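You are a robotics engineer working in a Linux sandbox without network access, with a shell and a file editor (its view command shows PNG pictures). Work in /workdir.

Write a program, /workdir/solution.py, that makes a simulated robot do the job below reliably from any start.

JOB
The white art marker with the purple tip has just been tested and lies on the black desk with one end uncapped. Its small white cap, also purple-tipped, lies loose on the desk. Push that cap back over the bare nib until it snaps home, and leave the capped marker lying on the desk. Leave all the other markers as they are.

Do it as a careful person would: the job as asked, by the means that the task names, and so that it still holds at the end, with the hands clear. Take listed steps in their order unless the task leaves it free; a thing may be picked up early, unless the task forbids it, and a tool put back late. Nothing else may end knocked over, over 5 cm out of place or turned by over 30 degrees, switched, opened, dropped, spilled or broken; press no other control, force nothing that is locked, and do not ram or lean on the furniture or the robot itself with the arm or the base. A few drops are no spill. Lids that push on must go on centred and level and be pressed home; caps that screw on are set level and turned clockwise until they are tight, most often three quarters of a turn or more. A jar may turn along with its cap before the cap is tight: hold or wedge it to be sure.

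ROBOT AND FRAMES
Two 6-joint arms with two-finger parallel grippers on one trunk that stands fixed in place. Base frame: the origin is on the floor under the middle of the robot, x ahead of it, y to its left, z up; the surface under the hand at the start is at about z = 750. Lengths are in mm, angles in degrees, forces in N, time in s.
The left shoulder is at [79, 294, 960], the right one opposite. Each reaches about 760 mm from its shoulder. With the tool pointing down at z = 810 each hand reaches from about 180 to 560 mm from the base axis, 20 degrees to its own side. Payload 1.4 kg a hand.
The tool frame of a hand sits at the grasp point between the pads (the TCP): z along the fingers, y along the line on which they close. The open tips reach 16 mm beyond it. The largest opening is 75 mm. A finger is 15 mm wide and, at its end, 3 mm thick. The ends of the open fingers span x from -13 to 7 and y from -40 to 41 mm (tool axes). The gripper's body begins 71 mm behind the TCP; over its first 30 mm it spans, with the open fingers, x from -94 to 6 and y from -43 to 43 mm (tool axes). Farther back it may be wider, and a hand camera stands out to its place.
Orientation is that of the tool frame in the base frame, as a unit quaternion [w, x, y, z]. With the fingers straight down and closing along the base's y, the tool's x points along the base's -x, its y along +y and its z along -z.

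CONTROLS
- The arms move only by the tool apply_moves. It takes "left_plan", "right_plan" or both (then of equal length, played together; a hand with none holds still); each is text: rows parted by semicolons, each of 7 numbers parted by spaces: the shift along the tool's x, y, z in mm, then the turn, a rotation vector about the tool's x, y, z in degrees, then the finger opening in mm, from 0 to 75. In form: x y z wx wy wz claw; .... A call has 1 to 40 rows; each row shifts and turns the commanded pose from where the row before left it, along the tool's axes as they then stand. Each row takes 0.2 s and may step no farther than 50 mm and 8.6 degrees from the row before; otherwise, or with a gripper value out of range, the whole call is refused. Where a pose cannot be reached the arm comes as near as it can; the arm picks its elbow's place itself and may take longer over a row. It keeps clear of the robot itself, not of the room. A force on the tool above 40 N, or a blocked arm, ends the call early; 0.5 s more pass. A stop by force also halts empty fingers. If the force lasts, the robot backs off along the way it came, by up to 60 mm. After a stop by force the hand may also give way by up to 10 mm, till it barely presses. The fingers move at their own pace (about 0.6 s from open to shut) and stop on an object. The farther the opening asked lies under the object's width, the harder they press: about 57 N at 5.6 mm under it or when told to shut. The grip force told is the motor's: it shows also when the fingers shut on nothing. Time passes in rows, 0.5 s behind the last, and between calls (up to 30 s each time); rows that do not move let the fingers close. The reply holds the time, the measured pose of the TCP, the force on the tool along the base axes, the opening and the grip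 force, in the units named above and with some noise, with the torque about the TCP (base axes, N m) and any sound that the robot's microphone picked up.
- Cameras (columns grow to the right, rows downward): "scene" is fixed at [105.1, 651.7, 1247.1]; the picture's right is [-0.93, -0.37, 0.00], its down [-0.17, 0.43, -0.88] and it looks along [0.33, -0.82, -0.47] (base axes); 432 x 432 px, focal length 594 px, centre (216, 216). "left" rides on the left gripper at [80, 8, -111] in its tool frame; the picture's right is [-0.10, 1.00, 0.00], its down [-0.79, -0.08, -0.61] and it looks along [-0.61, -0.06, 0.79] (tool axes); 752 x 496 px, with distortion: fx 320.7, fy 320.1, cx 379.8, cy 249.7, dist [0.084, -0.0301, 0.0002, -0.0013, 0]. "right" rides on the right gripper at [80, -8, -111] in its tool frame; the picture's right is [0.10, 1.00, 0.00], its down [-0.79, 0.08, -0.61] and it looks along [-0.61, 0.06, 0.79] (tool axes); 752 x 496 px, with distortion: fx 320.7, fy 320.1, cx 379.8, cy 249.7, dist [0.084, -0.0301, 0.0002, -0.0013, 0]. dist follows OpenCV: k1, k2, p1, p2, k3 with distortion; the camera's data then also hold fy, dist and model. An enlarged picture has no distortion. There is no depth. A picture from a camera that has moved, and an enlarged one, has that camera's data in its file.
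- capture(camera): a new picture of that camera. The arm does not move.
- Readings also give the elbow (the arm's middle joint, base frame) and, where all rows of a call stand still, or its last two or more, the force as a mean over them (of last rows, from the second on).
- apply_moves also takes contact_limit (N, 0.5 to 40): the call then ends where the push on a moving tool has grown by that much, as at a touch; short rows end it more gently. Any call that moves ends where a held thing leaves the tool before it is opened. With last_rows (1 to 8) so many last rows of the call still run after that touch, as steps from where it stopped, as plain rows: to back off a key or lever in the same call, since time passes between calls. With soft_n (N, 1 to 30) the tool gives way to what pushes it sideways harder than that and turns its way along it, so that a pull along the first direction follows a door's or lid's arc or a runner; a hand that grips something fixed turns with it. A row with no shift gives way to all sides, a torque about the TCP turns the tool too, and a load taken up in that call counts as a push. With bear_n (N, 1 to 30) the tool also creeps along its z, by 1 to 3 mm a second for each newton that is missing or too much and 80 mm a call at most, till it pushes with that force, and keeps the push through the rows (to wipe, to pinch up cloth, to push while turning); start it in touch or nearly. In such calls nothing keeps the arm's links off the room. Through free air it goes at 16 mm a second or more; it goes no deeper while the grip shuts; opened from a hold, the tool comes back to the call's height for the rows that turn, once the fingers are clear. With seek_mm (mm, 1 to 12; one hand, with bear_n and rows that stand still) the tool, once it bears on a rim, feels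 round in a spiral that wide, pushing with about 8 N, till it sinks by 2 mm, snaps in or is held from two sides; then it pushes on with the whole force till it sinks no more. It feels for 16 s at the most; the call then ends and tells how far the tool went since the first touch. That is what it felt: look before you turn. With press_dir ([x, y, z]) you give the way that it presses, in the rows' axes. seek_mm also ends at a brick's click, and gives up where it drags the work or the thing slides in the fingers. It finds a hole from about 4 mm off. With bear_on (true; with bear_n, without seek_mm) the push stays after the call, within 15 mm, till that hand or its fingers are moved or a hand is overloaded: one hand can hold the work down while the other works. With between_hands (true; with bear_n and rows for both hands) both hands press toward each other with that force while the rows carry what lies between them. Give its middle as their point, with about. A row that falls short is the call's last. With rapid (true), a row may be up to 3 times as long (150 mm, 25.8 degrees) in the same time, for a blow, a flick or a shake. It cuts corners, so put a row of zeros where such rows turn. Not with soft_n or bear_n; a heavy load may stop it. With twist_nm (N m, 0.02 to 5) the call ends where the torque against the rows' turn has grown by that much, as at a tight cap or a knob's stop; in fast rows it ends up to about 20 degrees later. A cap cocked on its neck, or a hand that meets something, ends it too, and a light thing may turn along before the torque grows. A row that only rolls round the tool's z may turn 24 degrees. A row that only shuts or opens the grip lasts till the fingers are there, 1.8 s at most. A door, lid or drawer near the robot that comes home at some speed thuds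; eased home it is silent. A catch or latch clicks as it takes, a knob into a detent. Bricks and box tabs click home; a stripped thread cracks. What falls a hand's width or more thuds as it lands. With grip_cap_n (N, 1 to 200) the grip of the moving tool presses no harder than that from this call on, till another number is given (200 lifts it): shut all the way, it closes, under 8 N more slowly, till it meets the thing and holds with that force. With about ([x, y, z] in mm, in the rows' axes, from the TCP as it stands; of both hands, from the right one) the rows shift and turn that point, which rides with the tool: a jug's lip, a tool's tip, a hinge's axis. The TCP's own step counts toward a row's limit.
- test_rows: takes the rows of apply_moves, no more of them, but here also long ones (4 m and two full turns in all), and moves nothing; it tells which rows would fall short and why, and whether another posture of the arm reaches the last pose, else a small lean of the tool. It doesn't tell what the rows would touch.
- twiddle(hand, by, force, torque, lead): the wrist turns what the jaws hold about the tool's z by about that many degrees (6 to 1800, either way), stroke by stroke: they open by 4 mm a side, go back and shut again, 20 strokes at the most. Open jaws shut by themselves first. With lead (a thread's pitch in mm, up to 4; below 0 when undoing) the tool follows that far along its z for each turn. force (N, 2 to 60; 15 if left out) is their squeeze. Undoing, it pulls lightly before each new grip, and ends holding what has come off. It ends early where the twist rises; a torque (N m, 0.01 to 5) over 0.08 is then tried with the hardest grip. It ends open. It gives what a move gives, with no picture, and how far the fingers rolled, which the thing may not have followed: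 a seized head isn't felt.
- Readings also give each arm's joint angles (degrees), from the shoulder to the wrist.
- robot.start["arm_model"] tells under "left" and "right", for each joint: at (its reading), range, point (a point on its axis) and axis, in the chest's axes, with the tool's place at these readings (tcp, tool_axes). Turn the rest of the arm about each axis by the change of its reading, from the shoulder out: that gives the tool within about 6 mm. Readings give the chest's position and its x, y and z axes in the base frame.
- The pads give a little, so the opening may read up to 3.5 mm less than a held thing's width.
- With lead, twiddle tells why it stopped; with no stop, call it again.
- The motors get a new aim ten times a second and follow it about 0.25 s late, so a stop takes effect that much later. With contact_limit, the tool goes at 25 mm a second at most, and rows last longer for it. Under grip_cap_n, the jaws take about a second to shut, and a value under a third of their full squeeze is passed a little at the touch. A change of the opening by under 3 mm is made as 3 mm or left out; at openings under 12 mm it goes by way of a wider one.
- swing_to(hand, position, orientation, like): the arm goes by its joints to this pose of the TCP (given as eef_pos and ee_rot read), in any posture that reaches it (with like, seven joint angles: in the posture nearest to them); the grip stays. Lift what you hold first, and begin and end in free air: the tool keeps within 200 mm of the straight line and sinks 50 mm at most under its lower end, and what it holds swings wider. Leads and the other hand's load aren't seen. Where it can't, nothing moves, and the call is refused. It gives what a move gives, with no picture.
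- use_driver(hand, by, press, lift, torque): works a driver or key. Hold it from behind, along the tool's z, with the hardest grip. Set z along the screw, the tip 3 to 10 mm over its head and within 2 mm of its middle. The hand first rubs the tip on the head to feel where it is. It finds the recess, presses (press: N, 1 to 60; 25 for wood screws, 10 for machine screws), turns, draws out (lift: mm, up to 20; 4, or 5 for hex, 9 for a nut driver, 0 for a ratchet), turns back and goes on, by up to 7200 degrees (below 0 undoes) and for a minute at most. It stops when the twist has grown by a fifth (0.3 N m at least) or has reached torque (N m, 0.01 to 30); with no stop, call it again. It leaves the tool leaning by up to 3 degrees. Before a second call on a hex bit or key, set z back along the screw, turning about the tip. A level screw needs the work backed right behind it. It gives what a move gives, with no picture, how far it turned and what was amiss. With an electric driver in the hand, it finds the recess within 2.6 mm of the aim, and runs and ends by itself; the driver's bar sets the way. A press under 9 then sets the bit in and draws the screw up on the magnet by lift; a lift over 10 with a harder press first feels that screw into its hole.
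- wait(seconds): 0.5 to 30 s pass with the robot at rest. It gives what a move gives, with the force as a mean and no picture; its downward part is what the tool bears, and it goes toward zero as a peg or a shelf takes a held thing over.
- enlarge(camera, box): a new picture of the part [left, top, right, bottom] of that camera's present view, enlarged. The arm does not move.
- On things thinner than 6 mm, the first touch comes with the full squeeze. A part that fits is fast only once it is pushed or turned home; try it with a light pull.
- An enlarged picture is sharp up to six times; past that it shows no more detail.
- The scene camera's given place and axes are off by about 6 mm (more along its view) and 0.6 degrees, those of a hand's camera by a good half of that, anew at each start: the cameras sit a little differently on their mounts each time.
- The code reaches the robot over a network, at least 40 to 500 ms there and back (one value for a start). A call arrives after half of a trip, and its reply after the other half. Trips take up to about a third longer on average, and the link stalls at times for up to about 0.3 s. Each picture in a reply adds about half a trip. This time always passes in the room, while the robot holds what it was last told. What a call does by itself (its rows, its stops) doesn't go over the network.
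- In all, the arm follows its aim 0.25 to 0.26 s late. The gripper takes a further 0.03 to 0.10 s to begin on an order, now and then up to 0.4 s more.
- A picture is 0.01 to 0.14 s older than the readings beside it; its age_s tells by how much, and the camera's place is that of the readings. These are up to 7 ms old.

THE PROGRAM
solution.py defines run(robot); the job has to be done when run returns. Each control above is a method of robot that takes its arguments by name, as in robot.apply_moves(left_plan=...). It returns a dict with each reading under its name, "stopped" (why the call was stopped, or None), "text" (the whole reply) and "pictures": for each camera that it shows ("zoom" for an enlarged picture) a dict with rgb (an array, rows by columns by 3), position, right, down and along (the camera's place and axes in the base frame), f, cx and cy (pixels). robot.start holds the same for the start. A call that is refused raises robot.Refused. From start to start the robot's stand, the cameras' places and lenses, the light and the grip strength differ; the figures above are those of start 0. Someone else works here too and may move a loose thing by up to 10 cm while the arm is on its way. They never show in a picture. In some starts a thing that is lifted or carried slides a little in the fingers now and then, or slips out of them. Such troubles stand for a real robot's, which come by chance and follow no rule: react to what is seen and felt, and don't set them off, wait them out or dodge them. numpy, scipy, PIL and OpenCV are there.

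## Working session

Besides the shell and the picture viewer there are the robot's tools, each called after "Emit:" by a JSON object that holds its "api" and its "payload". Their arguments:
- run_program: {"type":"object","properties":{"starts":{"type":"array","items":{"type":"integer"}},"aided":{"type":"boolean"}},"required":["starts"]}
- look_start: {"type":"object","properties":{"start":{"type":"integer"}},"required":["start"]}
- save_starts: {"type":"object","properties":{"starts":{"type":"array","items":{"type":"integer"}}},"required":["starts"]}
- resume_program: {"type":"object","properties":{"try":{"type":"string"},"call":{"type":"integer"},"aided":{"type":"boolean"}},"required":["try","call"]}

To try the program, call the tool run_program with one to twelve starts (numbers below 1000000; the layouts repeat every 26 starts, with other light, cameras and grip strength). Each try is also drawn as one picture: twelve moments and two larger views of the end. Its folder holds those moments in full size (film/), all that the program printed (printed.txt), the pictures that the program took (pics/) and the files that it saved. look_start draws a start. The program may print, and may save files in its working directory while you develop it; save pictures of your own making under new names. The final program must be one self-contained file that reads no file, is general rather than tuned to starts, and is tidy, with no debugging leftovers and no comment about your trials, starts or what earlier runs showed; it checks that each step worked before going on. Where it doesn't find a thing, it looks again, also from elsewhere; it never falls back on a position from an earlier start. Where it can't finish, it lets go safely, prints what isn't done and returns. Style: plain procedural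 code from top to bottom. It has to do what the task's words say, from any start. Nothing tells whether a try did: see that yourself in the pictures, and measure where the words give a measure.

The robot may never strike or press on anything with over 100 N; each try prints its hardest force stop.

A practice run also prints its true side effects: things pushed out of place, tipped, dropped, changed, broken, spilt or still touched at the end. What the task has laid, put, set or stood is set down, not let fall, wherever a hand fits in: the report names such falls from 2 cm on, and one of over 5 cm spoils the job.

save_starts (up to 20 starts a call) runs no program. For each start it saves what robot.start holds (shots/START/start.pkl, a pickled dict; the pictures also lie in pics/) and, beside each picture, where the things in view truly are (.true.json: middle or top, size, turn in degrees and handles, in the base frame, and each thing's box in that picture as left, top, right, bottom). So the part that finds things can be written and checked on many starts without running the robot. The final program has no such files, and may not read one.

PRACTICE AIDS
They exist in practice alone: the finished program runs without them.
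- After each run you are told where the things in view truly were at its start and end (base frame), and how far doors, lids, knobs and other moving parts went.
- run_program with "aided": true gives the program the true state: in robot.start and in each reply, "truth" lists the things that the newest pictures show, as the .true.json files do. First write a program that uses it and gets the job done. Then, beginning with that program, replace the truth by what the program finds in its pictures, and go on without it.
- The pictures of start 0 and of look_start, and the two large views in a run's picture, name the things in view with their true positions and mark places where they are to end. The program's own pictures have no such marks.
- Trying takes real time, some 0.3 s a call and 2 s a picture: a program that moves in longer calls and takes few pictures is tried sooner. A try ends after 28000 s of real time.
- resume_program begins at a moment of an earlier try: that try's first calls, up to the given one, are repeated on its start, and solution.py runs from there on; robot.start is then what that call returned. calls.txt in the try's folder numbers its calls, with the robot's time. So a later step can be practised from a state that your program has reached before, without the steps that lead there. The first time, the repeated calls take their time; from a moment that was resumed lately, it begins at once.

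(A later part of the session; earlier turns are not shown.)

```bash
cd /workdir/runs/008_start8; sed -n '281,330p' log.txt | grep -v truth | cut -c1-220
```

```text
SETBACK the left camera does not show the cap and the nib clearly
t=155.6 right rows 10 at [380.  119.  874.1] cmd-off [-0.44 -1.73  5.94] op 13.2/59 F [1.9, 2.5, -3.9]
      J right want [-7.67 -9.74 10.65  1.46 -7.22 -3.5 ] miss [-0.19 -0.02 -0.4   2.13 -0.33 -0.54] lead [-0.16 -1.05  0.63 -0.   -0.19  0.06] lag [-0.35 -1.07 -0.33  0.13 -0.52 -0.48] [0.01 1.18 0.23 2.12 0.1  0.07]
t=157.2 left rows 4 at [339.8 274.2 848.6] cmd-off [-1.08  0.24  4.33] op 13.4/59 F [3.9, 0.2, -1.1]
      J left want [-5.93 -6.72  3.9   4.44 -0.95 -5.86] miss [ 0.16 -0.08  0.17 -0.41  0.21  0.1 ] lead [-0.37 -0.56  0.03  0.65 -0.51 -0.68] lag [-0.21 -0.64 -0.24 -0.6  -0.3  -0.58] [0.25 0.46 0.2  0.25 0.11 0.17]
   pic 39 inhand [('marker', '0.70/0.70', [346.2, 229.9, 854.5], [0.21, -0.92, 0.34])]
   held left [44.34  0.25  9.23] [ 1.    0.01 -0.03] lean 91.4 support 0.70
t=158.4 left rows 1 at [337.8 272.8 849.2] cmd-off [1.7  1.12 4.31] op 13.4/58 F [0.0, 1.8, -2.2]
      J left want [ 1.14 -0.6  -0.52  0.71  2.35  1.55] miss [ 0.03  0.04  0.44 -0.12 -0.56 -0.01] lead [ 0.22 -0.6  -0.69  0.77  0.67  0.19] lag [-0.37 -0.56 -0.24 -0.6  -0.51 -0.68] [0.25 0.46 0.03 0.65 0.11 0.17]
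t=167.2 right rows 40 at [361.1 112.9 888.4] cmd-off [-10.24  -5.89   8.08] op 13.2/58 F [-13.0, 1.4, -1.2]
t=168.9 right rows 5 at [364.  114.3 864.4] cmd-off [-13.94  -7.57  33.16] op 13.2/59 F [-29.7, -3.1, -1.8]
      J right want [ -1.05  37.17 -90.62 134.98 -34.28 -74.98] miss [ -0.18  -0.02   6.13 -16.81   0.23  -0.76] lead [ 0.19  1.2  -6.47 15.36 -0.75  0.28] lag [-0.35 -1.05 -0.33 -0.   -0.52 -0.48] [0.01 1.18 0.63 2.12 0.
   pic 40 inhand [('cap', '0.58/0.58', [358.6, 150.6, 847.8], [-0.21, 0.95, -0.24])]
   held right [-19.04   2.98  32.79] [-0.38  0.09  0.92] lean -22.5 support 0.58
SETBACK a move was refused: row 1 steps farther than a row can; nothing moved
t=172.2 right rows 10 at [356.1 106.8 824.7] cmd-off [ 10.   -66.89  86.19] op 13.2/59 F [-33.4, -10.3, 0.1]
   !! stopped in row 2 (right hand): the force on the tool passed its limit at 40 N (the readings are from after the stop); the commanded pose is now the measured one ['stops so far: 1, the hardest at 40 N', 'stopped in 
SETBACK a move was stopped: stopped in row 2 (right hand): the force on the tool passed its limit at 40 N (the readings are from after the stop); the commanded pose is now the measured one
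t=175.5 right rows 10 at [364.9  98.1 817.5] cmd-off [ -0.25 -62.41  58.33] op 13.2/59 F [0.3, 0.3, -5.0]
   !! stopped in row 4 (right hand): the force on the tool passed its limit at 40 N (the readings are from after the stop); the commanded pose is now the measured one ['stops so far: 2, the hardest at 40 N', 'stopped in 
SETBACK a move was stopped: stopped in row 4 (right hand): the force on the tool passed its limit at 40 N (the readings are from after the stop); the commanded pose is now the measured one
t=178.5 right rows 10 at [368.9  89.  806. ] cmd-off [  4.23 -61.66  71.26] op 13.2/59 F [-36.1, -10.5, 3.3]
   !! stopped in row 4 (right hand): the force on the tool passed its limit at 40 N (the readings are from after the stop); the commanded pose is now the measured one ['stops so far: 3, the hardest at 40 N', 'stopped in 
SETBACK a move was stopped: stopped in row 4 (right hand): the force on the tool passed its limit at 40 N (the readings are from after the stop); the commanded pose is now the measured one
t=181.7 right rows 10 at [371.   84.2 801.3] cmd-off [  3.09 -67.43  56.43] op 13.2/59 F [-29.9, -8.5, 7.7]
   !! stopped in row 3 (right hand): the force on the tool passed its limit at 40 N (the readings are from after the stop); the commanded pose is now the measured one ['stops so far: 4, the hardest at 40 N', 'stopped in 
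SETBACK a move was stopped: stopped in row 3 (right hand): the force on the tool passed its limit at 40 N (the readings are from after the stop); the commanded pose is now the measured one
t=185.3 right rows 10 at [379.3  70.8 787.7] cmd-off [ -7.87 -59.75  66.72] op 13.2/59 F [-32.5, -10.7, 13.8]
   !! stopped in row 5 (right hand): the force on the tool passed its limit at 40 N (the readings are from after the stop); the commanded pose is now the measured one ['the right forearm leant on something, up to 8 N', '
SETBACK a move was stopped: stopped in row 5 (right hand): the force on the tool passed its limit at 40 N (the readings are from after the stop); the commanded pose is now the measured one
SETBACK a move was refused: row 3 steps farther than a row can; nothing moved
SETBACK a move was refused: row 3 steps farther than a row can; nothing moved
SETBACK a move was refused: row 3 steps farther than a row can; nothing moved
SETBACK a move was refused: row 3 steps farther than a row can; nothing moved
SETBACK a move was refused: row 3 steps farther than a row can; nothing moved
t=201.3 right rows 28 at [ 310.1 -202.4  823.8] cmd-off [-1.35 -1.04 -7.28] op 13.2/59 F [0.1, -0.7, 0.7]
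   !! None ['the right forearm leant on something, up to 7 N', 'stops so far: 5, the hardest at 40 N']
      J right want [ -6.77 -52.76  68.37  -6.23  88.67  16.73] miss [ 0.68  0.64 -0.28  1.49  0.89  0.83] lead [-0.49  0.56  0.9  -1.49 -0.79 -0.55] lag [-0.35 -1.05 -3.   -0.   -0.75 -0.48] [0.19 1.2  0.63 3.   0.1  0.2
   pic 41 inhand [('cap', '0.76/0.76', [322.5, -200.3, 776.5], [0.22, 0.03, -0.97])]
```

View /workdir/runs/008_start8/film.png

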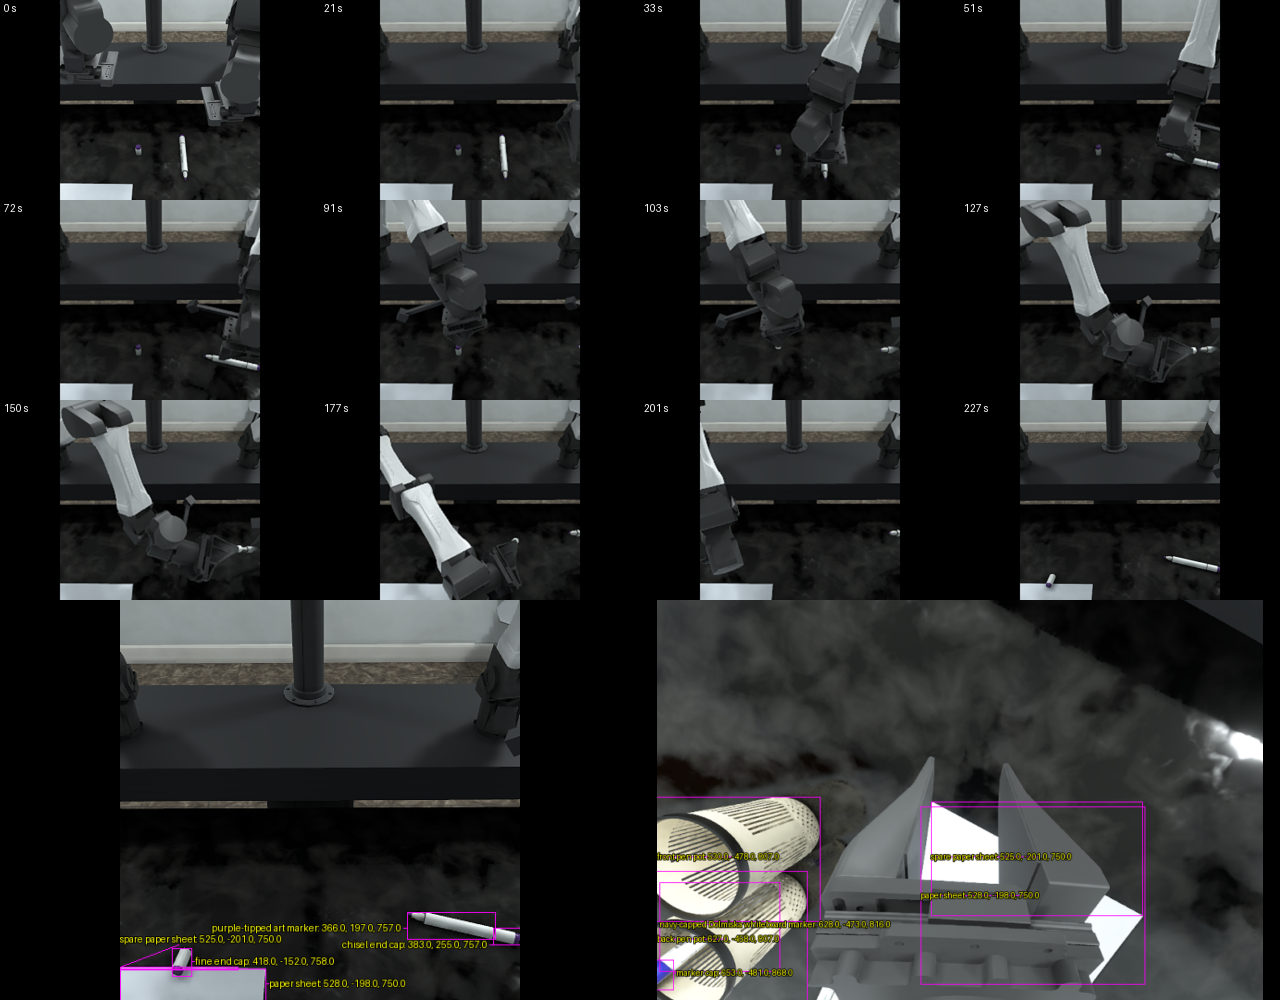

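```bash
cd /workdir && ls && ls dev runs && wc -l dev/p*.py && cat dev/p1_head.py dev/p2_vision.py
```

```text
dev
dev_v1
pics
runs
shots
solution.py
start0
dev:
base.py
build.sh
draw.py
e1.py
e2.py
e3.py
e4.py
kin.py
mont.py
p0_dbg.py
p1_head.py
p2_vision.py
p3_arm.py
p4_task.py
t_geo.py
t_hand.py
t_reach.py
t_view.py
test_find.py
util.py

runs:
003_start0
004_start1
005_start7
006_start0
006_start14
006_start17
007_start0
008_start2
008_start3
008_start4
008_start5
008_start6
008_start8
   30 dev/p0_dbg.py
   64 dev/p1_head.py
  252 dev/p2_vision.py
  284 dev/p3_arm.py
  491 dev/p4_task.py
 1121 total
"""Push the loose cap back on the purple-tipped art marker and leave the marker on the desk.

The left hand holds the marker and the right hand the cap, each with the working end toward
its own camera. The two cameras then watch the joint from two sides and steer the parts into
line. Lengths are in mm, angles in degrees, forces in N.
"""
import cv2
import numpy as np
from scipy.ndimage import gaussian_filter1d, map_coordinates
from scipy.spatial.transform import Rotation

UP = np.array([0.0, 0.0, 1.0])
DESK_Z = 750.0
REST_Z = DESK_Z + 7.0           # axis height of a lying marker or cap

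# The parts are round bodies. A pose is (point, axis): the point is the nib's tip or the middle
# of the cap's mouth, the axis points out of that end, and s runs from there into the body.
# sides: s and radius at both ends of a stretch, its colour, the number of samples on it.
# rims: s, radius, colour, the way it faces along the axis, whether the body ends there.
WHITE, PURPLE = 0, 1
SEAT = 22.0                     # s on the marker where the mouth of a closed cap sits
MARKER = dict(
    name="marker", length=143.0,
    sides=[(2.0, 1.1, 5.0, 1.55, PURPLE, 2), (7.5, 3.4, 10.5, 3.7, WHITE, 3),
           (14.0, 5.1, 19.5, 5.1, WHITE, 5), (26.0, 7.3, 108.0, 7.3, WHITE, 24),
           (115.0, 7.3, 134.0, 7.3, WHITE, 5), (138.5, 6.7, 141.5, 6.1, PURPLE, 2)],
    rims=[(0.2, 0.3, PURPLE, 1, True), (23.4, 7.3, WHITE, 1, False),
          (110.7, 7.3, WHITE, -1, False), (137.0, 7.2, WHITE, -1, False),
          (143.0, 5.6, PURPLE, -1, True)])
CAP = dict(
    name="cap", length=31.0,
    sides=[(1.0, 7.3, 24.0, 7.3, WHITE, 16), (26.5, 6.7, 29.5, 6.1, PURPLE, 3)],
    rims=[(0.0, 7.2, WHITE, 1, True), (25.0, 7.2, WHITE, -1, False),
          (31.0, 5.6, PURPLE, -1, True)])
CAPPED = dict(                  # its point is the closed end of the cap
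    name="capped marker", length=152.0,
    sides=[(1.5, 6.1, 4.5, 6.7, PURPLE, 3), (9.0, 7.3, 28.0, 7.3, WHITE, 5),
           (35.0, 7.3, 117.0, 7.3, WHITE, 24), (124.0, 7.3, 143.0, 7.3, WHITE, 5),
           (147.5, 6.7, 150.5, 6.1, PURPLE, 3)],
    rims=[(0.0, 5.6, PURPLE, 1, True), (6.0, 7.2, WHITE, 1, False), (32.4, 7.3, WHITE, 1, False),
          (119.7, 7.3, WHITE, -1, False), (146.0, 7.2, WHITE, -1, False),
          (152.0, 5.6, PURPLE, -1, True)])
RIM_ANGLES = np.radians(np.linspace(-54, 54, 7))


# ---------------------------------------------------------------- geometry

def unit(v):
    return v / np.linalg.norm(v, axis=-1, keepdims=True)


def turn(axis, degrees):
    return Rotation.from_rotvec(np.radians(degrees) * np.asarray(axis, float)).as_matrix()


def heading(azimuth, pitch=0.0):
    azimuth, pitch = np.radians(azimuth), np.radians(pitch)
    return np.array([np.cos(pitch) * np.cos(azimuth), np.cos(pitch) * np.sin(azimuth), np.sin(pitch)])


def angle_between(a, b):
    return np.degrees(np.arccos(np.clip(a @ b, -1, 1)))


# ---------------------------------------------------------------- pictures

def project(pic, points):
    d = points - pic["position"]
    depth = np.maximum(d @ pic["along"], 1.0)
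    x, y = d @ pic["right"] / depth, d @ pic["down"] / depth
    if pic.get("dist") is not None:
        k1, k2, p1, p2, k3 = pic["dist"]
        r2 = np.minimum(x * x + y * y, 2.5)
        gain = 1 + k1 * r2 + k2 * r2 ** 2 + k3 * r2 ** 3
        x, y = (x * gain + 2 * p1 * x * y + p2 * (r2 + 2 * x * x),
                y * gain + p1 * (r2 + 2 * y * y) + 2 * p2 * x * y)
    return np.stack([pic["cx"] + pic["f"] * x, pic["cy"] + pic.get("fy", pic["f"]) * y], -1)


def sight_line(pic, pixel):
    x = (pixel[0] - pic["cx"]) / pic["f"]
    y = (pixel[1] - pic["cy"]) / pic.get("fy", pic["f"])
    if pic.get("dist") is not None:
        x, y = cv2.undistortPoints(np.array([[[x, y]]]), np.eye(3), np.array(pic["dist"], float))[0, 0]
    return unit(pic["along"] + x * pic["right"] + y * pic["down"])


def prepare(pic):
    """Add the two layers that the parts are found in: brightness and purpleness."""
    rgb = cv2.GaussianBlur(pic["rgb"].astype(np.float32), (0, 0), 0.7)
    coarse = rgb[::4, ::4].reshape(-1, 3) + 5
    rgb /= np.clip(np.median(coarse / coarse[:, 1:2], axis=0), 0.75, 1.33).astype(np.float32)
    red, green, blue = cv2.split(rgb)
    purple = np.minimum(blue - green, 2.2 * (red - green)) / (blue + green + 30)
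    purple[red > 1.15 * blue + 8] = 0
    return dict(pic, layers=np.stack([green, np.maximum(purple, 0)]))


def sample(pic, points, colour):
    """The value of each point in its layer; nan outside the picture."""
    pixels = project(pic, points) - 0.5
    values = np.empty(pixels.shape[:-1])
    colour = np.broadcast_to(colour, values.shape)
    for layer in (WHITE, PURPLE):
        chosen = colour == layer
        values[chosen] = map_coordinates(pic["layers"][layer], pixels[chosen].T[::-1], order=1, cval=np.nan)
    return values


def contrast(inner, outer, colour):
    return np.where(colour == WHITE, (inner - outer) / (inner + outer + 20), 0.7 * (inner - outer))


def outline(body, point, axis, eye):
    """The edge points of a body as seen from eye; point and axis may be stacks of poses.

    lobes tells how each point moves if the body is thicker or a little three-cornered, and
    face holds points on the side that is turned to the eye."""
    point, axis = np.asarray(point)[..., None, :], np.asarray(axis)[..., None, :]
    eye_along = np.sum((eye - point) * axis, -1)
    radial = eye - point - eye_along[..., None] * axis
    toward = unit(radial)
    across = np.cross(axis, toward)

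    def spokes(angle):
        return np.cos(angle)[..., None] * toward + np.sin(angle)[..., None] * across

    s, r, slope, colour, side = np.array(
        [(s0 + (s1 - s0) * t, r0 + (r1 - r0) * t, (r1 - r0) / (s1 - s0), c, side)
         for s0, r0, s1, r1, c, n in body["sides"] for t in np.linspace(0, 1, n) for side in (-1, 1)]).T
    angle = side * np.arccos(np.clip((r - slope * (s + eye_along)) / np.linalg.norm(radial, axis=-1), -0.95, 0.95))
    side_points = point - s[:, None] * axis + r[:, None] * spokes(angle)
    side_normals = unit(spokes(angle) + slope[:, None] * axis)

    rim_s, rim_r, rim_colour, facing, ends, rim_angle = np.array(
        [(*rim, a) for rim in body["rims"] for a in (RIM_ANGLES if rim[1] > 1 else [0, 0])], float).T
    rim_angle = rim_angle + np.pi * (ends * facing * (eye_along + rim_s) > 0)
    rim_points = point - rim_s[:, None] * axis + rim_r[:, None] * spokes(rim_angle)
    rim_normals = unit(np.cross(np.cross(axis, spokes(rim_angle)), rim_points - eye))
    rim_normals *= np.sign(facing * np.sum(rim_normals * axis, -1))[..., None]

    normals, angles = np.concatenate([side_normals, rim_normals], -2), np.concatenate([angle, rim_angle], -1)
    outward = (np.r_[r, rim_r] > 5.5) * np.sum(spokes(angles) * normals, -1)
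    return dict(points=np.concatenate([side_points, rim_points], -2), normals=normals,
                colour=np.r_[colour, rim_colour].astype(int), on_rim=np.arange(len(s) + len(rim_s)) >= len(s),
                lobes=outward[..., None] * np.stack([angles ** 0, np.cos(3 * angles), np.sin(3 * angles)], -1),
                face=point - s[:, None] * axis + r[:, None] * spokes(angle / 3), face_colour=colour)


def paint_match(pic, shape):
    """How well the body's face is purple where it should be and nowhere else, from 0 to 1."""
    purple = np.nan_to_num(sample(pic, shape["face"], PURPLE)) > 0.1
    wanted = shape["face_colour"] == PURPLE
    return np.clip(purple[..., wanted].mean(-1) - 3 * purple[..., ~wanted].mean(-1), 0, 1)


def rating(shape, votes, paint):
    """One score from the votes of the edge points: sides, rims and purple parts all count."""
    white = shape["colour"] == WHITE
    return (0.4 * votes[..., white & ~shape["on_rim"]].mean(-1) + 0.3 * votes[..., white & shape["on_rim"]].mean(-1)
            + 0.1 * votes[..., ~white].mean(-1) + 0.2 * paint)


def likeness(pic, body, points, axes):
    """A rough score, up to 1, for each of many poses."""
    shape = outline(body, points, axes, pic["position"])
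    inner, outer = (sample(pic, shape["points"] + k * shape["normals"], shape["colour"]) for k in (-1.5, 1.5))
    votes = np.nan_to_num(np.tanh(contrast(inner, outer, shape["colour"]) / 0.2))
    return rating(shape, votes, paint_match(pic, shape))


def find_edges(pic, edge, normal, colour, reach, blur):
    """How far along its normal each edge point really lies, and whether an edge shows there."""
    step = blur / 2
    count = int(reach / step) + 4
    offsets = np.arange(-count, count + 1) * step
    values = sample(pic, edge[:, None] + offsets[:, None] * normal[:, None], colour[:, None])
    in_view = ~np.isnan(values).any(1)
    values = np.nan_to_num(values)
    fall = -gaussian_filter1d(values, 2, axis=1, order=1, mode="nearest")
    best = 4 + np.argmax((fall * np.exp(-0.5 * (offsets / reach) ** 2))[:, 4:-4], axis=1)
    rows = np.arange(len(edge))
    before, peak, after = (fall[rows, best + k] for k in (-1, 0, 1))
    shift = np.clip(0.5 * (after - before) / np.maximum(2 * peak - before - after, 1e-6), -1, 1)
    strength = contrast(values[rows, best - 4], values[rows, best + 4], colour)
    return offsets[best] + step * shift, in_view & (strength > 0.055), in_view


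def fit(pic, body, point, axis, depth_sd=15.0, tilt_sd=6.0):
    """Lay the body's outline on the edges in the picture, starting from a near pose.

    The distance and the tilt along the line of sight are drawn toward their first values."""
    eye = pic["position"]
    middle = point - axis * body["length"] / 2
    first_middle, first_axis = middle, axis
    view = unit(middle - eye)
    pixel = (middle - eye) @ pic["along"] / pic["f"]
    prior = np.diag(1 / np.array([30, 30, 30, np.radians(tilt_sd), np.radians(30), 0.06, 0.4, 0.4]))
    prior[:3, :3] += np.outer(view, view) / depth_sd
    lobes = np.zeros(3)
    for reach in (4.0, 3.0, 2.2, 1.5, 1.2, 0.9, 0.9):
        shape = outline(body, middle + axis * body["length"] / 2, axis, eye)
        normal = shape["normals"]
        edge = shape["points"] + (shape["lobes"] @ lobes)[:, None] * normal
        offset, seen, in_view = find_edges(pic, edge, normal, shape["colour"], max(reach, 2 * pixel),
                                           max(0.7 * pixel, 0.12 * reach))
        sideways = unit(np.cross(axis, view))
        inward = np.cross(sideways, axis)
        moment = np.cross(edge - middle, normal)
        jacobian = np.c_[normal, moment @ sideways, moment @ inward, shape["lobes"]]
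        back = np.cross(axis, first_axis)
        pull = prior @ np.r_[first_middle - middle, back @ sideways, back @ inward, -lobes]
        change = np.zeros(8)
        for scale in (reach, reach / 2, reach / 3, reach / 4):
            weight = seen / (1 + ((offset - jacobian @ change) / scale) ** 2) / 0.6
            change = np.linalg.lstsq(np.r_[jacobian * weight[:, None], prior],
                                     np.r_[offset * weight, pull], rcond=None)[0]
        middle = middle + change[:3]
        axis = Rotation.from_rotvec(change[3] * sideways + change[4] * inward).apply(axis)
        lobes += change[5:]
    matched = seen & (np.abs(offset - jacobian @ change) < max(0.5, 0.7 * pixel))
    return dict(point=middle + axis * body["length"] / 2, axis=axis, eye=eye,
                held=matched, lobes=lobes, paint=paint_match(pic, shape), support_in_view=matched.sum() / max(in_view.sum(), 25),  #D
                support=rating(shape, matched, paint_match(pic, shape)))


def best_fit(pic, body, points, axes, **priors):
    """The best of the fits that start from the three likeliest of many poses."""
    scores = np.concatenate([likeness(pic, body, points[i:i + 1000], axes[i:i + 1000])
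                             for i in range(0, len(points), 1000)])
    fits = []
    for _ in range(3):
        best = np.argmax(scores)
        fits.append(fit(pic, body, points[best], axes[best], **priors))
        scores[np.linalg.norm(points - points[best], axis=1) < 3.5] = -1
    return max(fits, key=lambda found: found["support"])


def search(pic, body, near, spread, twist=8.0):
    """Fit a body that lies within spread mm and twist degrees of a pose, across the view."""
    middle = near["point"] - near["axis"] * body["length"] / 2
    view = unit(middle - pic["position"])
    sideways = unit(np.cross(near["axis"], view))
    steps = np.arange(-spread, spread + 0.1, 2.0)
    shifts = np.array([a * sideways + b * np.cross(sideways, view) for a in steps for b in steps])
    turns = np.linspace(-twist, twist, 1 + 2 * int(np.ceil(twist * body["length"] / 330)))
    axes = np.repeat([turn(view, a) @ near["axis"] for a in turns], len(shifts), 0)
    points = middle + np.tile(shifts, (len(turns), 1)) + axes * body["length"] / 2
    return best_fit(pic, body, points, axes, tilt_sd=5.0)


def search_in_fingers(pic, body, near):
    """Fit a held body, which may have slid or swung between the pads since it was last seen."""
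    found = fit(pic, body, near["point"], near["axis"], depth_sd=3.0, tilt_sd=3.0)
    if found["support"] > 0.85 * near["support"]:
        return found
    position, rotation = pic["tool"]
    pivot, closing = position + rotation @ [0, 0, 10], rotation[:, 1]
    poses = [(pivot + spin @ (near["point"] - pivot + slide * near["axis"]) + sink * rotation[:, 2],
              spin @ near["axis"])
             for spin in (turn(closing, a) for a in np.arange(-30, 31, 3))
             for slide in np.arange(-20, 21, 2) for sink in (-3, 0, 3)]
    moved = best_fit(pic, body, *np.array(poses).swapaxes(0, 1), depth_sd=4.0)
    return moved if moved["support"] > found["support"] + 0.04 else found


def runs_on(pic, cap):
    """Whether a white barrel goes on from this cap's mouth, or that place is out of view."""
    view = unit(cap["point"] - pic["position"])
    sideways = unit(np.cross(cap["axis"], view))
    line = cap["point"] + np.array([-8, -4, 0, 3, 12, 16, 20, 24.0])[:, None] * np.cross(view, sideways)
    middle, one, other = (sample(pic, line + k * sideways, WHITE) for k in (0, -11, 11))
    if np.isnan(middle[:5]).any():
        return True
    beyond = np.nanmedian(middle[4:])
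    return beyond > 0.65 * middle[:4].max() and beyond > 1.2 * np.nanmedian(np.fmin(one, other)[4:])


def fit_from_purple_end(pic, body, end, axes):
    """The best fit of a body whose purple end shows at a place, over the given axes."""
    eye = pic["position"]
    ends = np.repeat([eye + k * (end - eye) for k in (0.88, 0.94, 1.0, 1.06, 1.12)], len(axes), 0)
    axes = np.tile(axes, (5, 1))
    points = ends + axes * (body["length"] - 2.5)
    best = np.argmax(likeness(pic, body, points, axes))
    return fit(pic, body, points[best], axes[best], tilt_sd=4.0)


def find_on_desk(pic, marker_body):
    """The markers and loose caps with a purple end that a picture shows within reach, best first."""
    markers, caps = [], []
    eye = pic["position"]
    flat = np.array([heading(a) for a in np.arange(0, 360, 1.5)])
    upright = np.array([-UP] + [heading(a, p) for a in range(0, 360, 30) for p in (-86, -82)])
    _, _, stats, centres = cv2.connectedComponentsWithStats((pic["layers"][PURPLE] > 0.13).astype(np.uint8))
    for area, centre in zip(stats[1:, cv2.CC_STAT_AREA], centres[1:] + 0.5):
        ray = sight_line(pic, centre)
        if ray[2] > -0.2:
            continue
        spot = eye + ray * (REST_Z - eye[2]) / ray[2]
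        size = area * ((spot - eye) @ pic["along"] / pic["f"]) ** 2
        if not (22 < size < 700 and 150 < spot[0] < 590 and -330 < spot[1] < 450):
            continue
        marker = fit_from_purple_end(pic, marker_body, spot, flat)
        if marker["support"] > 0.5:
            markers.append(marker)
            continue
        top = eye + ray * (DESK_Z + CAP["length"] - 2.5 - eye[2]) / ray[2]
        fits = [cap for cap, slope in ((fit_from_purple_end(pic, CAP, top, upright), -1),
                                       (fit_from_purple_end(pic, CAP, spot, flat[::5]), 0))
                if cap["support"] > 0.45 and abs(cap["axis"][2] - slope) < 0.25 and not runs_on(pic, cap)]
        if fits:
            caps.append(max(fits, key=lambda cap: cap["support"]))
    return [sorted(finds, key=lambda found: -found["support"]) for finds in (markers, caps)]
```

```bash
cd /workdir && cat dev/p3_arm.py dev/p0_dbg.py dev/build.sh
```

```text
# ---------------------------------------------------------------- arms

JOINT_LOW = np.array([-148, -88, 2, -88, 2, -118.0])
JOINT_HIGH = np.array([173, 118, 175, 88, 178, 118.0])
JOINT_STIFFNESS = np.array([80, 80, 80, 10, 10, 10.0])      # N m per radian
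JOINT_PLAY = np.array([0.3, 0.55, 0.4, 0.5, 0.4, 0.35])     # how far friction holds a joint back
UPPER_ARM, FOREARM, ELBOW_BEND, WRIST_LINK = 264.0, 252.2, 13.75, 74.0
WRIST = np.array([-44.0, 0.0, -166.4])                      # in the tool frame
HAND_HULL = np.array(
    [(x, y, z) for x in (-94, 6) for y in (-50, 50) for z in (-71, -101)]
    + [(100, y, z) for y in (-25, 25) for z in (-95, -135)]
    + [(-44 + 45 * np.cos(t), 55 * np.sin(t), z) for t in np.arange(8) * np.pi / 4 for z in (-150, -240)])
STAND_X, STAND_BOTTOM, STAND_TOP = 182.0, 845.0, 895.0      # the plate that carries the arms
SHUT, AJAR, OPEN = 0.0, 38.0, 75.0
THINNEST_GRIP, THICKEST_GRIP = 9.0, 18.0                    # openings that mean a part is held


class Setback(Exception):
    """A step did not work; the job goes on from whatever the hands then hold."""


def read_pose(reply, name):
    w, x, y, z = reply[name + "_ee_rot"]
    return np.array(reply[name + "_eef_pos"], float), Rotation.from_quat([x, y, z, w]).as_matrix()


def camera_axes(pic):
    return Rotation.from_matrix(np.c_[pic["right"], pic["down"], pic["along"]]).as_matrix()


def new_hand(robot, name):
    start = robot.start
    position, rotation = read_pose(start, name)
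    pic = start["pictures"][name]
    base = np.array(start["arm_model"][name]["point"][0]) + start["chest position"]
    return dict(
        robot=robot, name=name, sign=1 if name == "right" else -1,
        shoulder=np.array([base[0], base[1], start["chest position"][2]]),
        pose=(position, rotation), command=(position, rotation), claw=OPEN, opening=OPEN,
        lag=np.array([-JOINT_PLAY, JOINT_PLAY]), held=None, desk=DESK_Z,
        lens=pic, mount=rotation.T @ (pic["position"] - position),
        mount_axes=rotation.T @ camera_axes(pic), mount_error=np.zeros(3))


def joints_for(hand, position, rotation):
    sign, z = hand["sign"], rotation[:, 2]
    wrist = position + rotation @ WRIST - hand["shoulder"]
    yaw = np.degrees(np.arctan2(wrist[1], wrist[0]))
    ahead, normal = heading(yaw), heading(yaw + 90)
    link = unit(z - (z @ normal) * normal)
    span = wrist - WRIST_LINK * link - 20 * ahead
    reach = np.linalg.norm(span)
    elbow = np.arccos(np.clip((UPPER_ARM ** 2 + FOREARM ** 2 - reach ** 2) / (2 * UPPER_ARM * FOREARM), -1, 1))
    rise = np.arctan2(span[2], span @ ahead) + np.arcsin(FOREARM * np.sin(elbow) / reach)
    q2, q3 = 90 - np.degrees(rise), 180 - np.degrees(elbow) + ELBOW_BEND
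    pitch = np.degrees(np.arctan2(-link[2], link @ ahead))
    zero = np.cross(normal, link)
    roll = np.degrees(np.arctan2(np.cross(zero, rotation[:, 0]) @ z, zero @ rotation[:, 0]))
    return np.array([sign * yaw, q2, q3, pitch + 90 - q2 - q3,
                     90 - sign * np.degrees(np.arcsin(z @ normal)), sign * roll])


def pose_for(hand, q):
    sign = hand["sign"]
    yaw = sign * q[0]
    normal, link = heading(yaw + 90), heading(yaw, 90 - q[1] - q[2] - q[3])
    wrist = (hand["shoulder"] + 20 * heading(yaw) + UPPER_ARM * heading(yaw, 90 - q[1])
             + FOREARM * heading(yaw, 90 - q[1] - q[2] + ELBOW_BEND) + WRIST_LINK * link)
    swing = np.radians(sign * (90 - q[4]))
    z = np.cos(swing) * link + np.sin(swing) * normal
    x = turn(z, sign * q[5]) @ np.cross(normal, link)
    rotation = np.c_[x, np.cross(z, x), z]
    return wrist - rotation @ WRIST, rotation


def joint_room(hand, position, rotation):
    q = joints_for(hand, position, rotation)
    return min((q - JOINT_LOW).min(), (JOINT_HIGH - q).min(), q[2] - ELBOW_BEND - 15)


def desk_clearance(position, rotation):
    return (position + HAND_HULL @ rotation.T)[:, 2].min() - DESK_Z


def stand_clearance(position, rotation):
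    x, _, z = (position + HAND_HULL @ rotation.T).T
    return np.max([x - STAND_X, z - STAND_TOP, STAND_BOTTOM - z], 0).min()


def row_between(a, b, claw):
    return [*(a[1].T @ (b[0] - a[0])), *Rotation.from_matrix(a[1].T @ b[1]).as_rotvec(degrees=True), claw]


def note_readings(hand, reply):
    hand["pose"] = read_pose(reply, hand["name"])
    hand["opening"] = reply[hand["name"] + "_opening"]


def send(moves):
    """Play commanded joint paths, given as (hand, path) pairs of equal length."""
    robot, plans, ends = moves[0][0]["robot"], {}, []
    for hand, path in moves:
        poses = [hand["command"]] + [pose_for(hand, np.clip(q, JOINT_LOW + 1, JOINT_HIGH - 1)) for q in path]
        rows = [row_between(a, b, hand["claw"]) for a, b in zip(poses, poses[1:])]
        plans[hand["name"] + "_plan"] = "; ".join(" ".join("%.4f" % v for v in row) for row in rows)
        ends.append(poses[-1])
    try:
        reply = robot.apply_moves(**plans)
    except robot.Refused as refusal:
        raise Setback("a move was refused: %s" % refusal)
    for (hand, _), end in zip(moves, ends):
        note_readings(hand, reply)
        hand["command"] = hand["pose"] if reply["stopped"] else end
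    dbg_reply(reply, moves)  #D
    if reply["stopped"]:
        raise Setback("a move was stopped: %s" % reply["stopped"])
    for hand, _ in moves:
        if hand["held"] and hand["opening"] < THINNEST_GRIP:
            raise Setback("the %s has left the fingers" % hand["held"]["body"]["name"])
    return reply


def led_path(hand, path):
    """The commands for a joint path: each joint is led by as much as friction holds it back."""
    here = joints_for(hand, *hand["pose"])
    lead = np.clip(joints_for(hand, *hand["command"]) - here, *hand["lag"])
    commands = []
    for q in path:
        moving = np.abs(q - here) > 0.03
        lead = np.where(moving, np.where(q > here, hand["lag"][1], hand["lag"][0]), lead)
        here = np.where(moving, q, here)
        commands.append(q + lead)
    return commands


def follow(*moves, learn=True):
    """Move hands along joint paths, and learn from where they come to rest how far they lag."""
    count = max(len(path) for _, path in moves)
    moves = [(hand, [joints_for(hand, *hand["pose"])] + path + path[-1:] * (count - len(path)))
             for hand, path in moves]
    commands = [(hand, led_path(hand, path[1:])) for hand, path in moves]
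    for first in range(0, count, 40):
        reply = send([(hand, path[first:first + 40]) for hand, path in commands])
    for hand, path in moves:  #D
        dbg_joints(hand, path)  #D
    for hand, path in moves if learn else ():
        now = joints_for(hand, *hand["pose"])
        lead = joints_for(hand, *hand["command"]) - now
        for j in range(6):
            travel = now[j] - path[max(0, count - 4)][j] if count > 6 else now[j] - path[0][j]
            way = int(lead[j] > hand["lag"][:, j].mean())
            if abs(travel) > 0.06 and (travel > 0) == way:
                hand["lag"][way, j] = np.clip(lead[j], -3, 3)
        hand["lag"] = np.array([np.minimum(hand["lag"][0], lead), np.maximum(hand["lag"][1], lead)]).clip(-3, 3)
    return reply


def eased(count):
    t = np.arange(1, count + 1) / count
    return t * t * (3 - 2 * t)


def line_to(hand, position, rotation, pace=25.0):
    """A joint path on which the tool goes straight, by at most pace mm a row."""
    start, first = hand["pose"]
    spin = Rotation.from_matrix(rotation @ first.T).as_rotvec()
    count = 1 + int(1.5 * max(np.linalg.norm(position - start) / pace, np.degrees(np.linalg.norm(spin)) / 5))
    return [joints_for(hand, start + t * (position - start), Rotation.from_rotvec(t * spin).as_matrix() @ first)
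            for t in eased(count)]


def arc_to(hand, position, rotation, lowest):
    """A joint path for a far move: the wrist turns the way that its joints allow, and on the
    way the tool stays above lowest and the hand off the desk."""
    first, last = joints_for(hand, *hand["pose"]), joints_for(hand, position, rotation)
    start = hand["pose"][0]
    count = 2 + int(1.5 * max(np.linalg.norm(position - start) / 30, np.linalg.norm((last - first)[3:]) / 5.5,
                              np.abs(last - first).max() / 5, (lowest - min(start[2], position[2])) / 15))
    path = []
    for t in eased(count):
        place, attitude = start + t * (position - start), pose_for(hand, first + t * (last - first))[1]
        needed = max(lowest, place[2] + 40 - desk_clearance(place, attitude))
        place[2] = max(place[2], min(needed, start[2] + 400 * t, position[2] + 400 * (1 - t)))
        path.append(joints_for(hand, place, attitude))
    return path


def go(hand, position, rotation, pace=25.0, learn=True):
    return follow((hand, line_to(hand, position, rotation, pace)), learn=learn)


def travel(hand, position, rotation, lowest=0.0):
    return follow((hand, arc_to(hand, position, rotation, lowest)))


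def go_exactly(hand, position, rotation, pace=25.0, tolerance=0.7):
    for _ in range(3):
        go(hand, position, rotation, pace)
        miss = row_between(hand["pose"], (position, rotation), 0)
        if np.linalg.norm(miss[:3]) < tolerance and np.linalg.norm(miss[3:]) < tolerance:
            break


def set_claw(hand, claw):
    hand["claw"] = claw
    return send([(hand, [joints_for(hand, *hand["command"])] * 3)])


def grip_axes(way, camera_side, lean):
    """The tool's attitude when a part points along way, lean degrees from the fingers' direction
    toward the camera, and the camera sits on camera_side of the part's axis."""
    camera_side = unit(camera_side - (camera_side @ way) * way)
    return np.c_[camera_side, np.cross(way, camera_side), way] @ turn([0, 1, 0], -lean)


# ---------------------------------------------------------------- hand cameras

FINGERTIP = np.array([5.5, 1.65, 16.0])     # the corner that a camera sees, y from the pad's face


def camera_now(hand):
    position, rotation = hand["pose"]
    right, down, along = (rotation @ hand["mount_axes"]).T
    return dict(hand["lens"], position=position + rotation @ (hand["mount"] + hand["mount_error"]),
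                right=right, down=down, along=along)


def take_picture(hand, points=None, margin=0.0):
    """A picture, enlarged around the points if given. It also tells where the tool was."""
    if points is None:
        pic = hand["robot"].capture(camera=hand["name"])["pictures"][hand["name"]]
    else:
        lens = camera_now(hand)
        size = np.array(lens["rgb"].shape[1::-1])
        pixels = project(lens, np.array(points))
        pad = margin * lens["f"] / np.linalg.norm(np.array(points) - lens["position"], axis=1)[:, None]
        low = np.clip((pixels - pad).min(0), 0, size - 40)
        high = np.clip((pixels + pad).max(0), low + 40, size)
        box = [int(v) for v in (*low, *high)]
        pic = hand["robot"].enlarge(camera=hand["name"], box=box)["pictures"]["zoom"]
    rotation = camera_axes(pic) @ hand["mount_axes"].T
    tool = (pic["position"] - rotation @ hand["mount"], rotation)
    return prepare(dict(pic, position=pic["position"] + rotation @ hand["mount_error"], tool=tool))


def fingertip_pixels(pic):
    """The tips of the two fingers where they stand dark before a light background, or None."""
    grey = cv2.GaussianBlur(pic["layers"][WHITE], (0, 0), 1.0).clip(0, 255).astype(np.uint8)
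    level, light = cv2.threshold(grey, 0, 1, cv2.THRESH_OTSU)
    _, labels, stats, _ = cv2.connectedComponentsWithStats(1 - light)
    height, width = grey.shape
    fingers = [i for i, (x, y, w, h, area) in enumerate(stats)
               if i and y > 3 and y + h == height and h > 50 and w < width / 2]
    if len(fingers) != 2:
        return None
    tips = []
    for i in sorted(fingers, key=lambda i: stats[i, cv2.CC_STAT_LEFT]):
        rows, columns = np.nonzero(labels == i)
        end = rows < rows.min() + pic["f"] / 135
        tips.append([columns[end].mean() + 0.5, rows.min() + 0.5])
    return np.array(tips)


def calibrate_camera(hand):
    """Find where the camera really sits on the hand, from the open fingertips in its picture."""
    for pitch, azimuth in ((25, 0), (10, 15), (35, -20), (5, -10)):
        place = np.array([470.0, -230.0 * hand["sign"], 930.0])
        travel(hand, place, grip_axes(heading(azimuth, -pitch), -UP, 0))
        corners = FINGERTIP + [0, hand["opening"] / 2, 0]
        corners = corners * np.array([[1, -1, 1], [1, 1, 1]])
        pic = take_picture(hand, hand["pose"][0] + corners @ hand["pose"][1].T, 22.0)
        pixels = fingertip_pixels(pic)
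        if pixels is None:
            continue
        position, rotation = pic["tool"]
        across = [np.eye(3) - np.outer(ray, ray) for ray in (sight_line(pic, p) @ rotation for p in pixels)]
        eye = np.linalg.solve(sum(across), sum(a @ c for a, c in zip(across, corners)))
        log("calib", hand["name"], eye - hand["mount"], [np.linalg.norm(a @ (eye - c)) for a, c in zip(across, corners)])  #D
        if np.linalg.norm(eye - hand["mount"]) < 25 and np.linalg.norm(across[0] @ (eye - corners[0])) < 1.5:
            hand["mount_error"] = eye - hand["mount"]
            return
    print("The %s camera could not be checked against its fingers." % hand["name"])


np.set_printoptions(precision=2, suppress=True, linewidth=200, legacy="1.25")
DBG = dict(n=0, t=0.0, file=open("log.txt", "w"))
KNOWN = ("clock", "left_", "right_", "chest", "left joints", "right joints")
def log(*a):
    print(*a, file=DBG["file"], flush=True)
def dbg_reply(reply, moves):
    DBG["t"] = reply["clock"]
    extra = [l for l in reply["text"].split("\n") if not l.startswith(KNOWN)]
    for hand, path in moves:
        n = hand["name"]
        goal = pose_for(hand, path[-1])
        log("t=%.1f %s rows %d at %s cmd-off %s op %.1f/%.0f F %s" % (reply["clock"], n, len(path), hand["pose"][0], goal[0] - hand["pose"][0], reply[n + "_opening"], reply[n + "_grasp_force"], reply[n + "_wrist_force"]))
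    if extra or reply["stopped"]:
        log("   !!", reply["stopped"], extra)
    if reply.get("truth"):
        log("   truth", [(t["name"][:6], t["centre"], t.get("yaw"), t.get("tilt")) for t in reply["truth"] if "purple" in t["name"] or "fine" in t["name"]])
def dbg_joints(hand, path):
    now = joints_for(hand, *hand["pose"])
    log("      J", hand["name"], "want", path[-1] - path[0], "miss", now - path[-1], "lead", joints_for(hand, *hand["command"]) - now, "lag", hand["lag"][0], hand["lag"][1])
def dbg_pic(tag, pic, items):
    DBG["n"] += 1
    im = overlay(pic, items)
    cv2.putText(im, "%d %s t=%.0f " % (DBG["n"], tag, DBG["t"]) + " ".join("%.2f" % f["support"] for _, f in items), (5, 490), 0, 0.9, (255, 255, 0), 2)
    cv2.imwrite("ov_%03d_%s.jpg" % (DBG["n"], tag), im[..., ::-1])
    import pickle
    pickle.dump(({k: v for k, v in pic.items() if k != "layers"}, items), open("pk_%03d_%s.pkl" % (DBG["n"], tag), "wb"))
    log("   pic", DBG["n"], tag, [(b["name"], "%.2f/%.2f" % (f["support"], f["support_in_view"]), np.round(f["point"], 1).tolist(), np.round(f["axis"], 2).tolist()) for b, f in items])
def say(*a):
    log("SAY", *a)
    print("t=%.0f" % DBG["t"], *a)
cd /workdir
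if [ "$1" = final ]; then cat dev/p1_head.py dev/p2_vision.py dev/p3_arm.py dev/p4_task.py | grep -v '#D$' > solution.py
else cat dev/p1_head.py dev/p2_vision.py dev/draw.py dev/p0_dbg.py dev/p3_arm.py dev/p4_task.py > solution.py; fi
python3 -c "import ast;ast.parse(open('/workdir/solution.py').read())"
```

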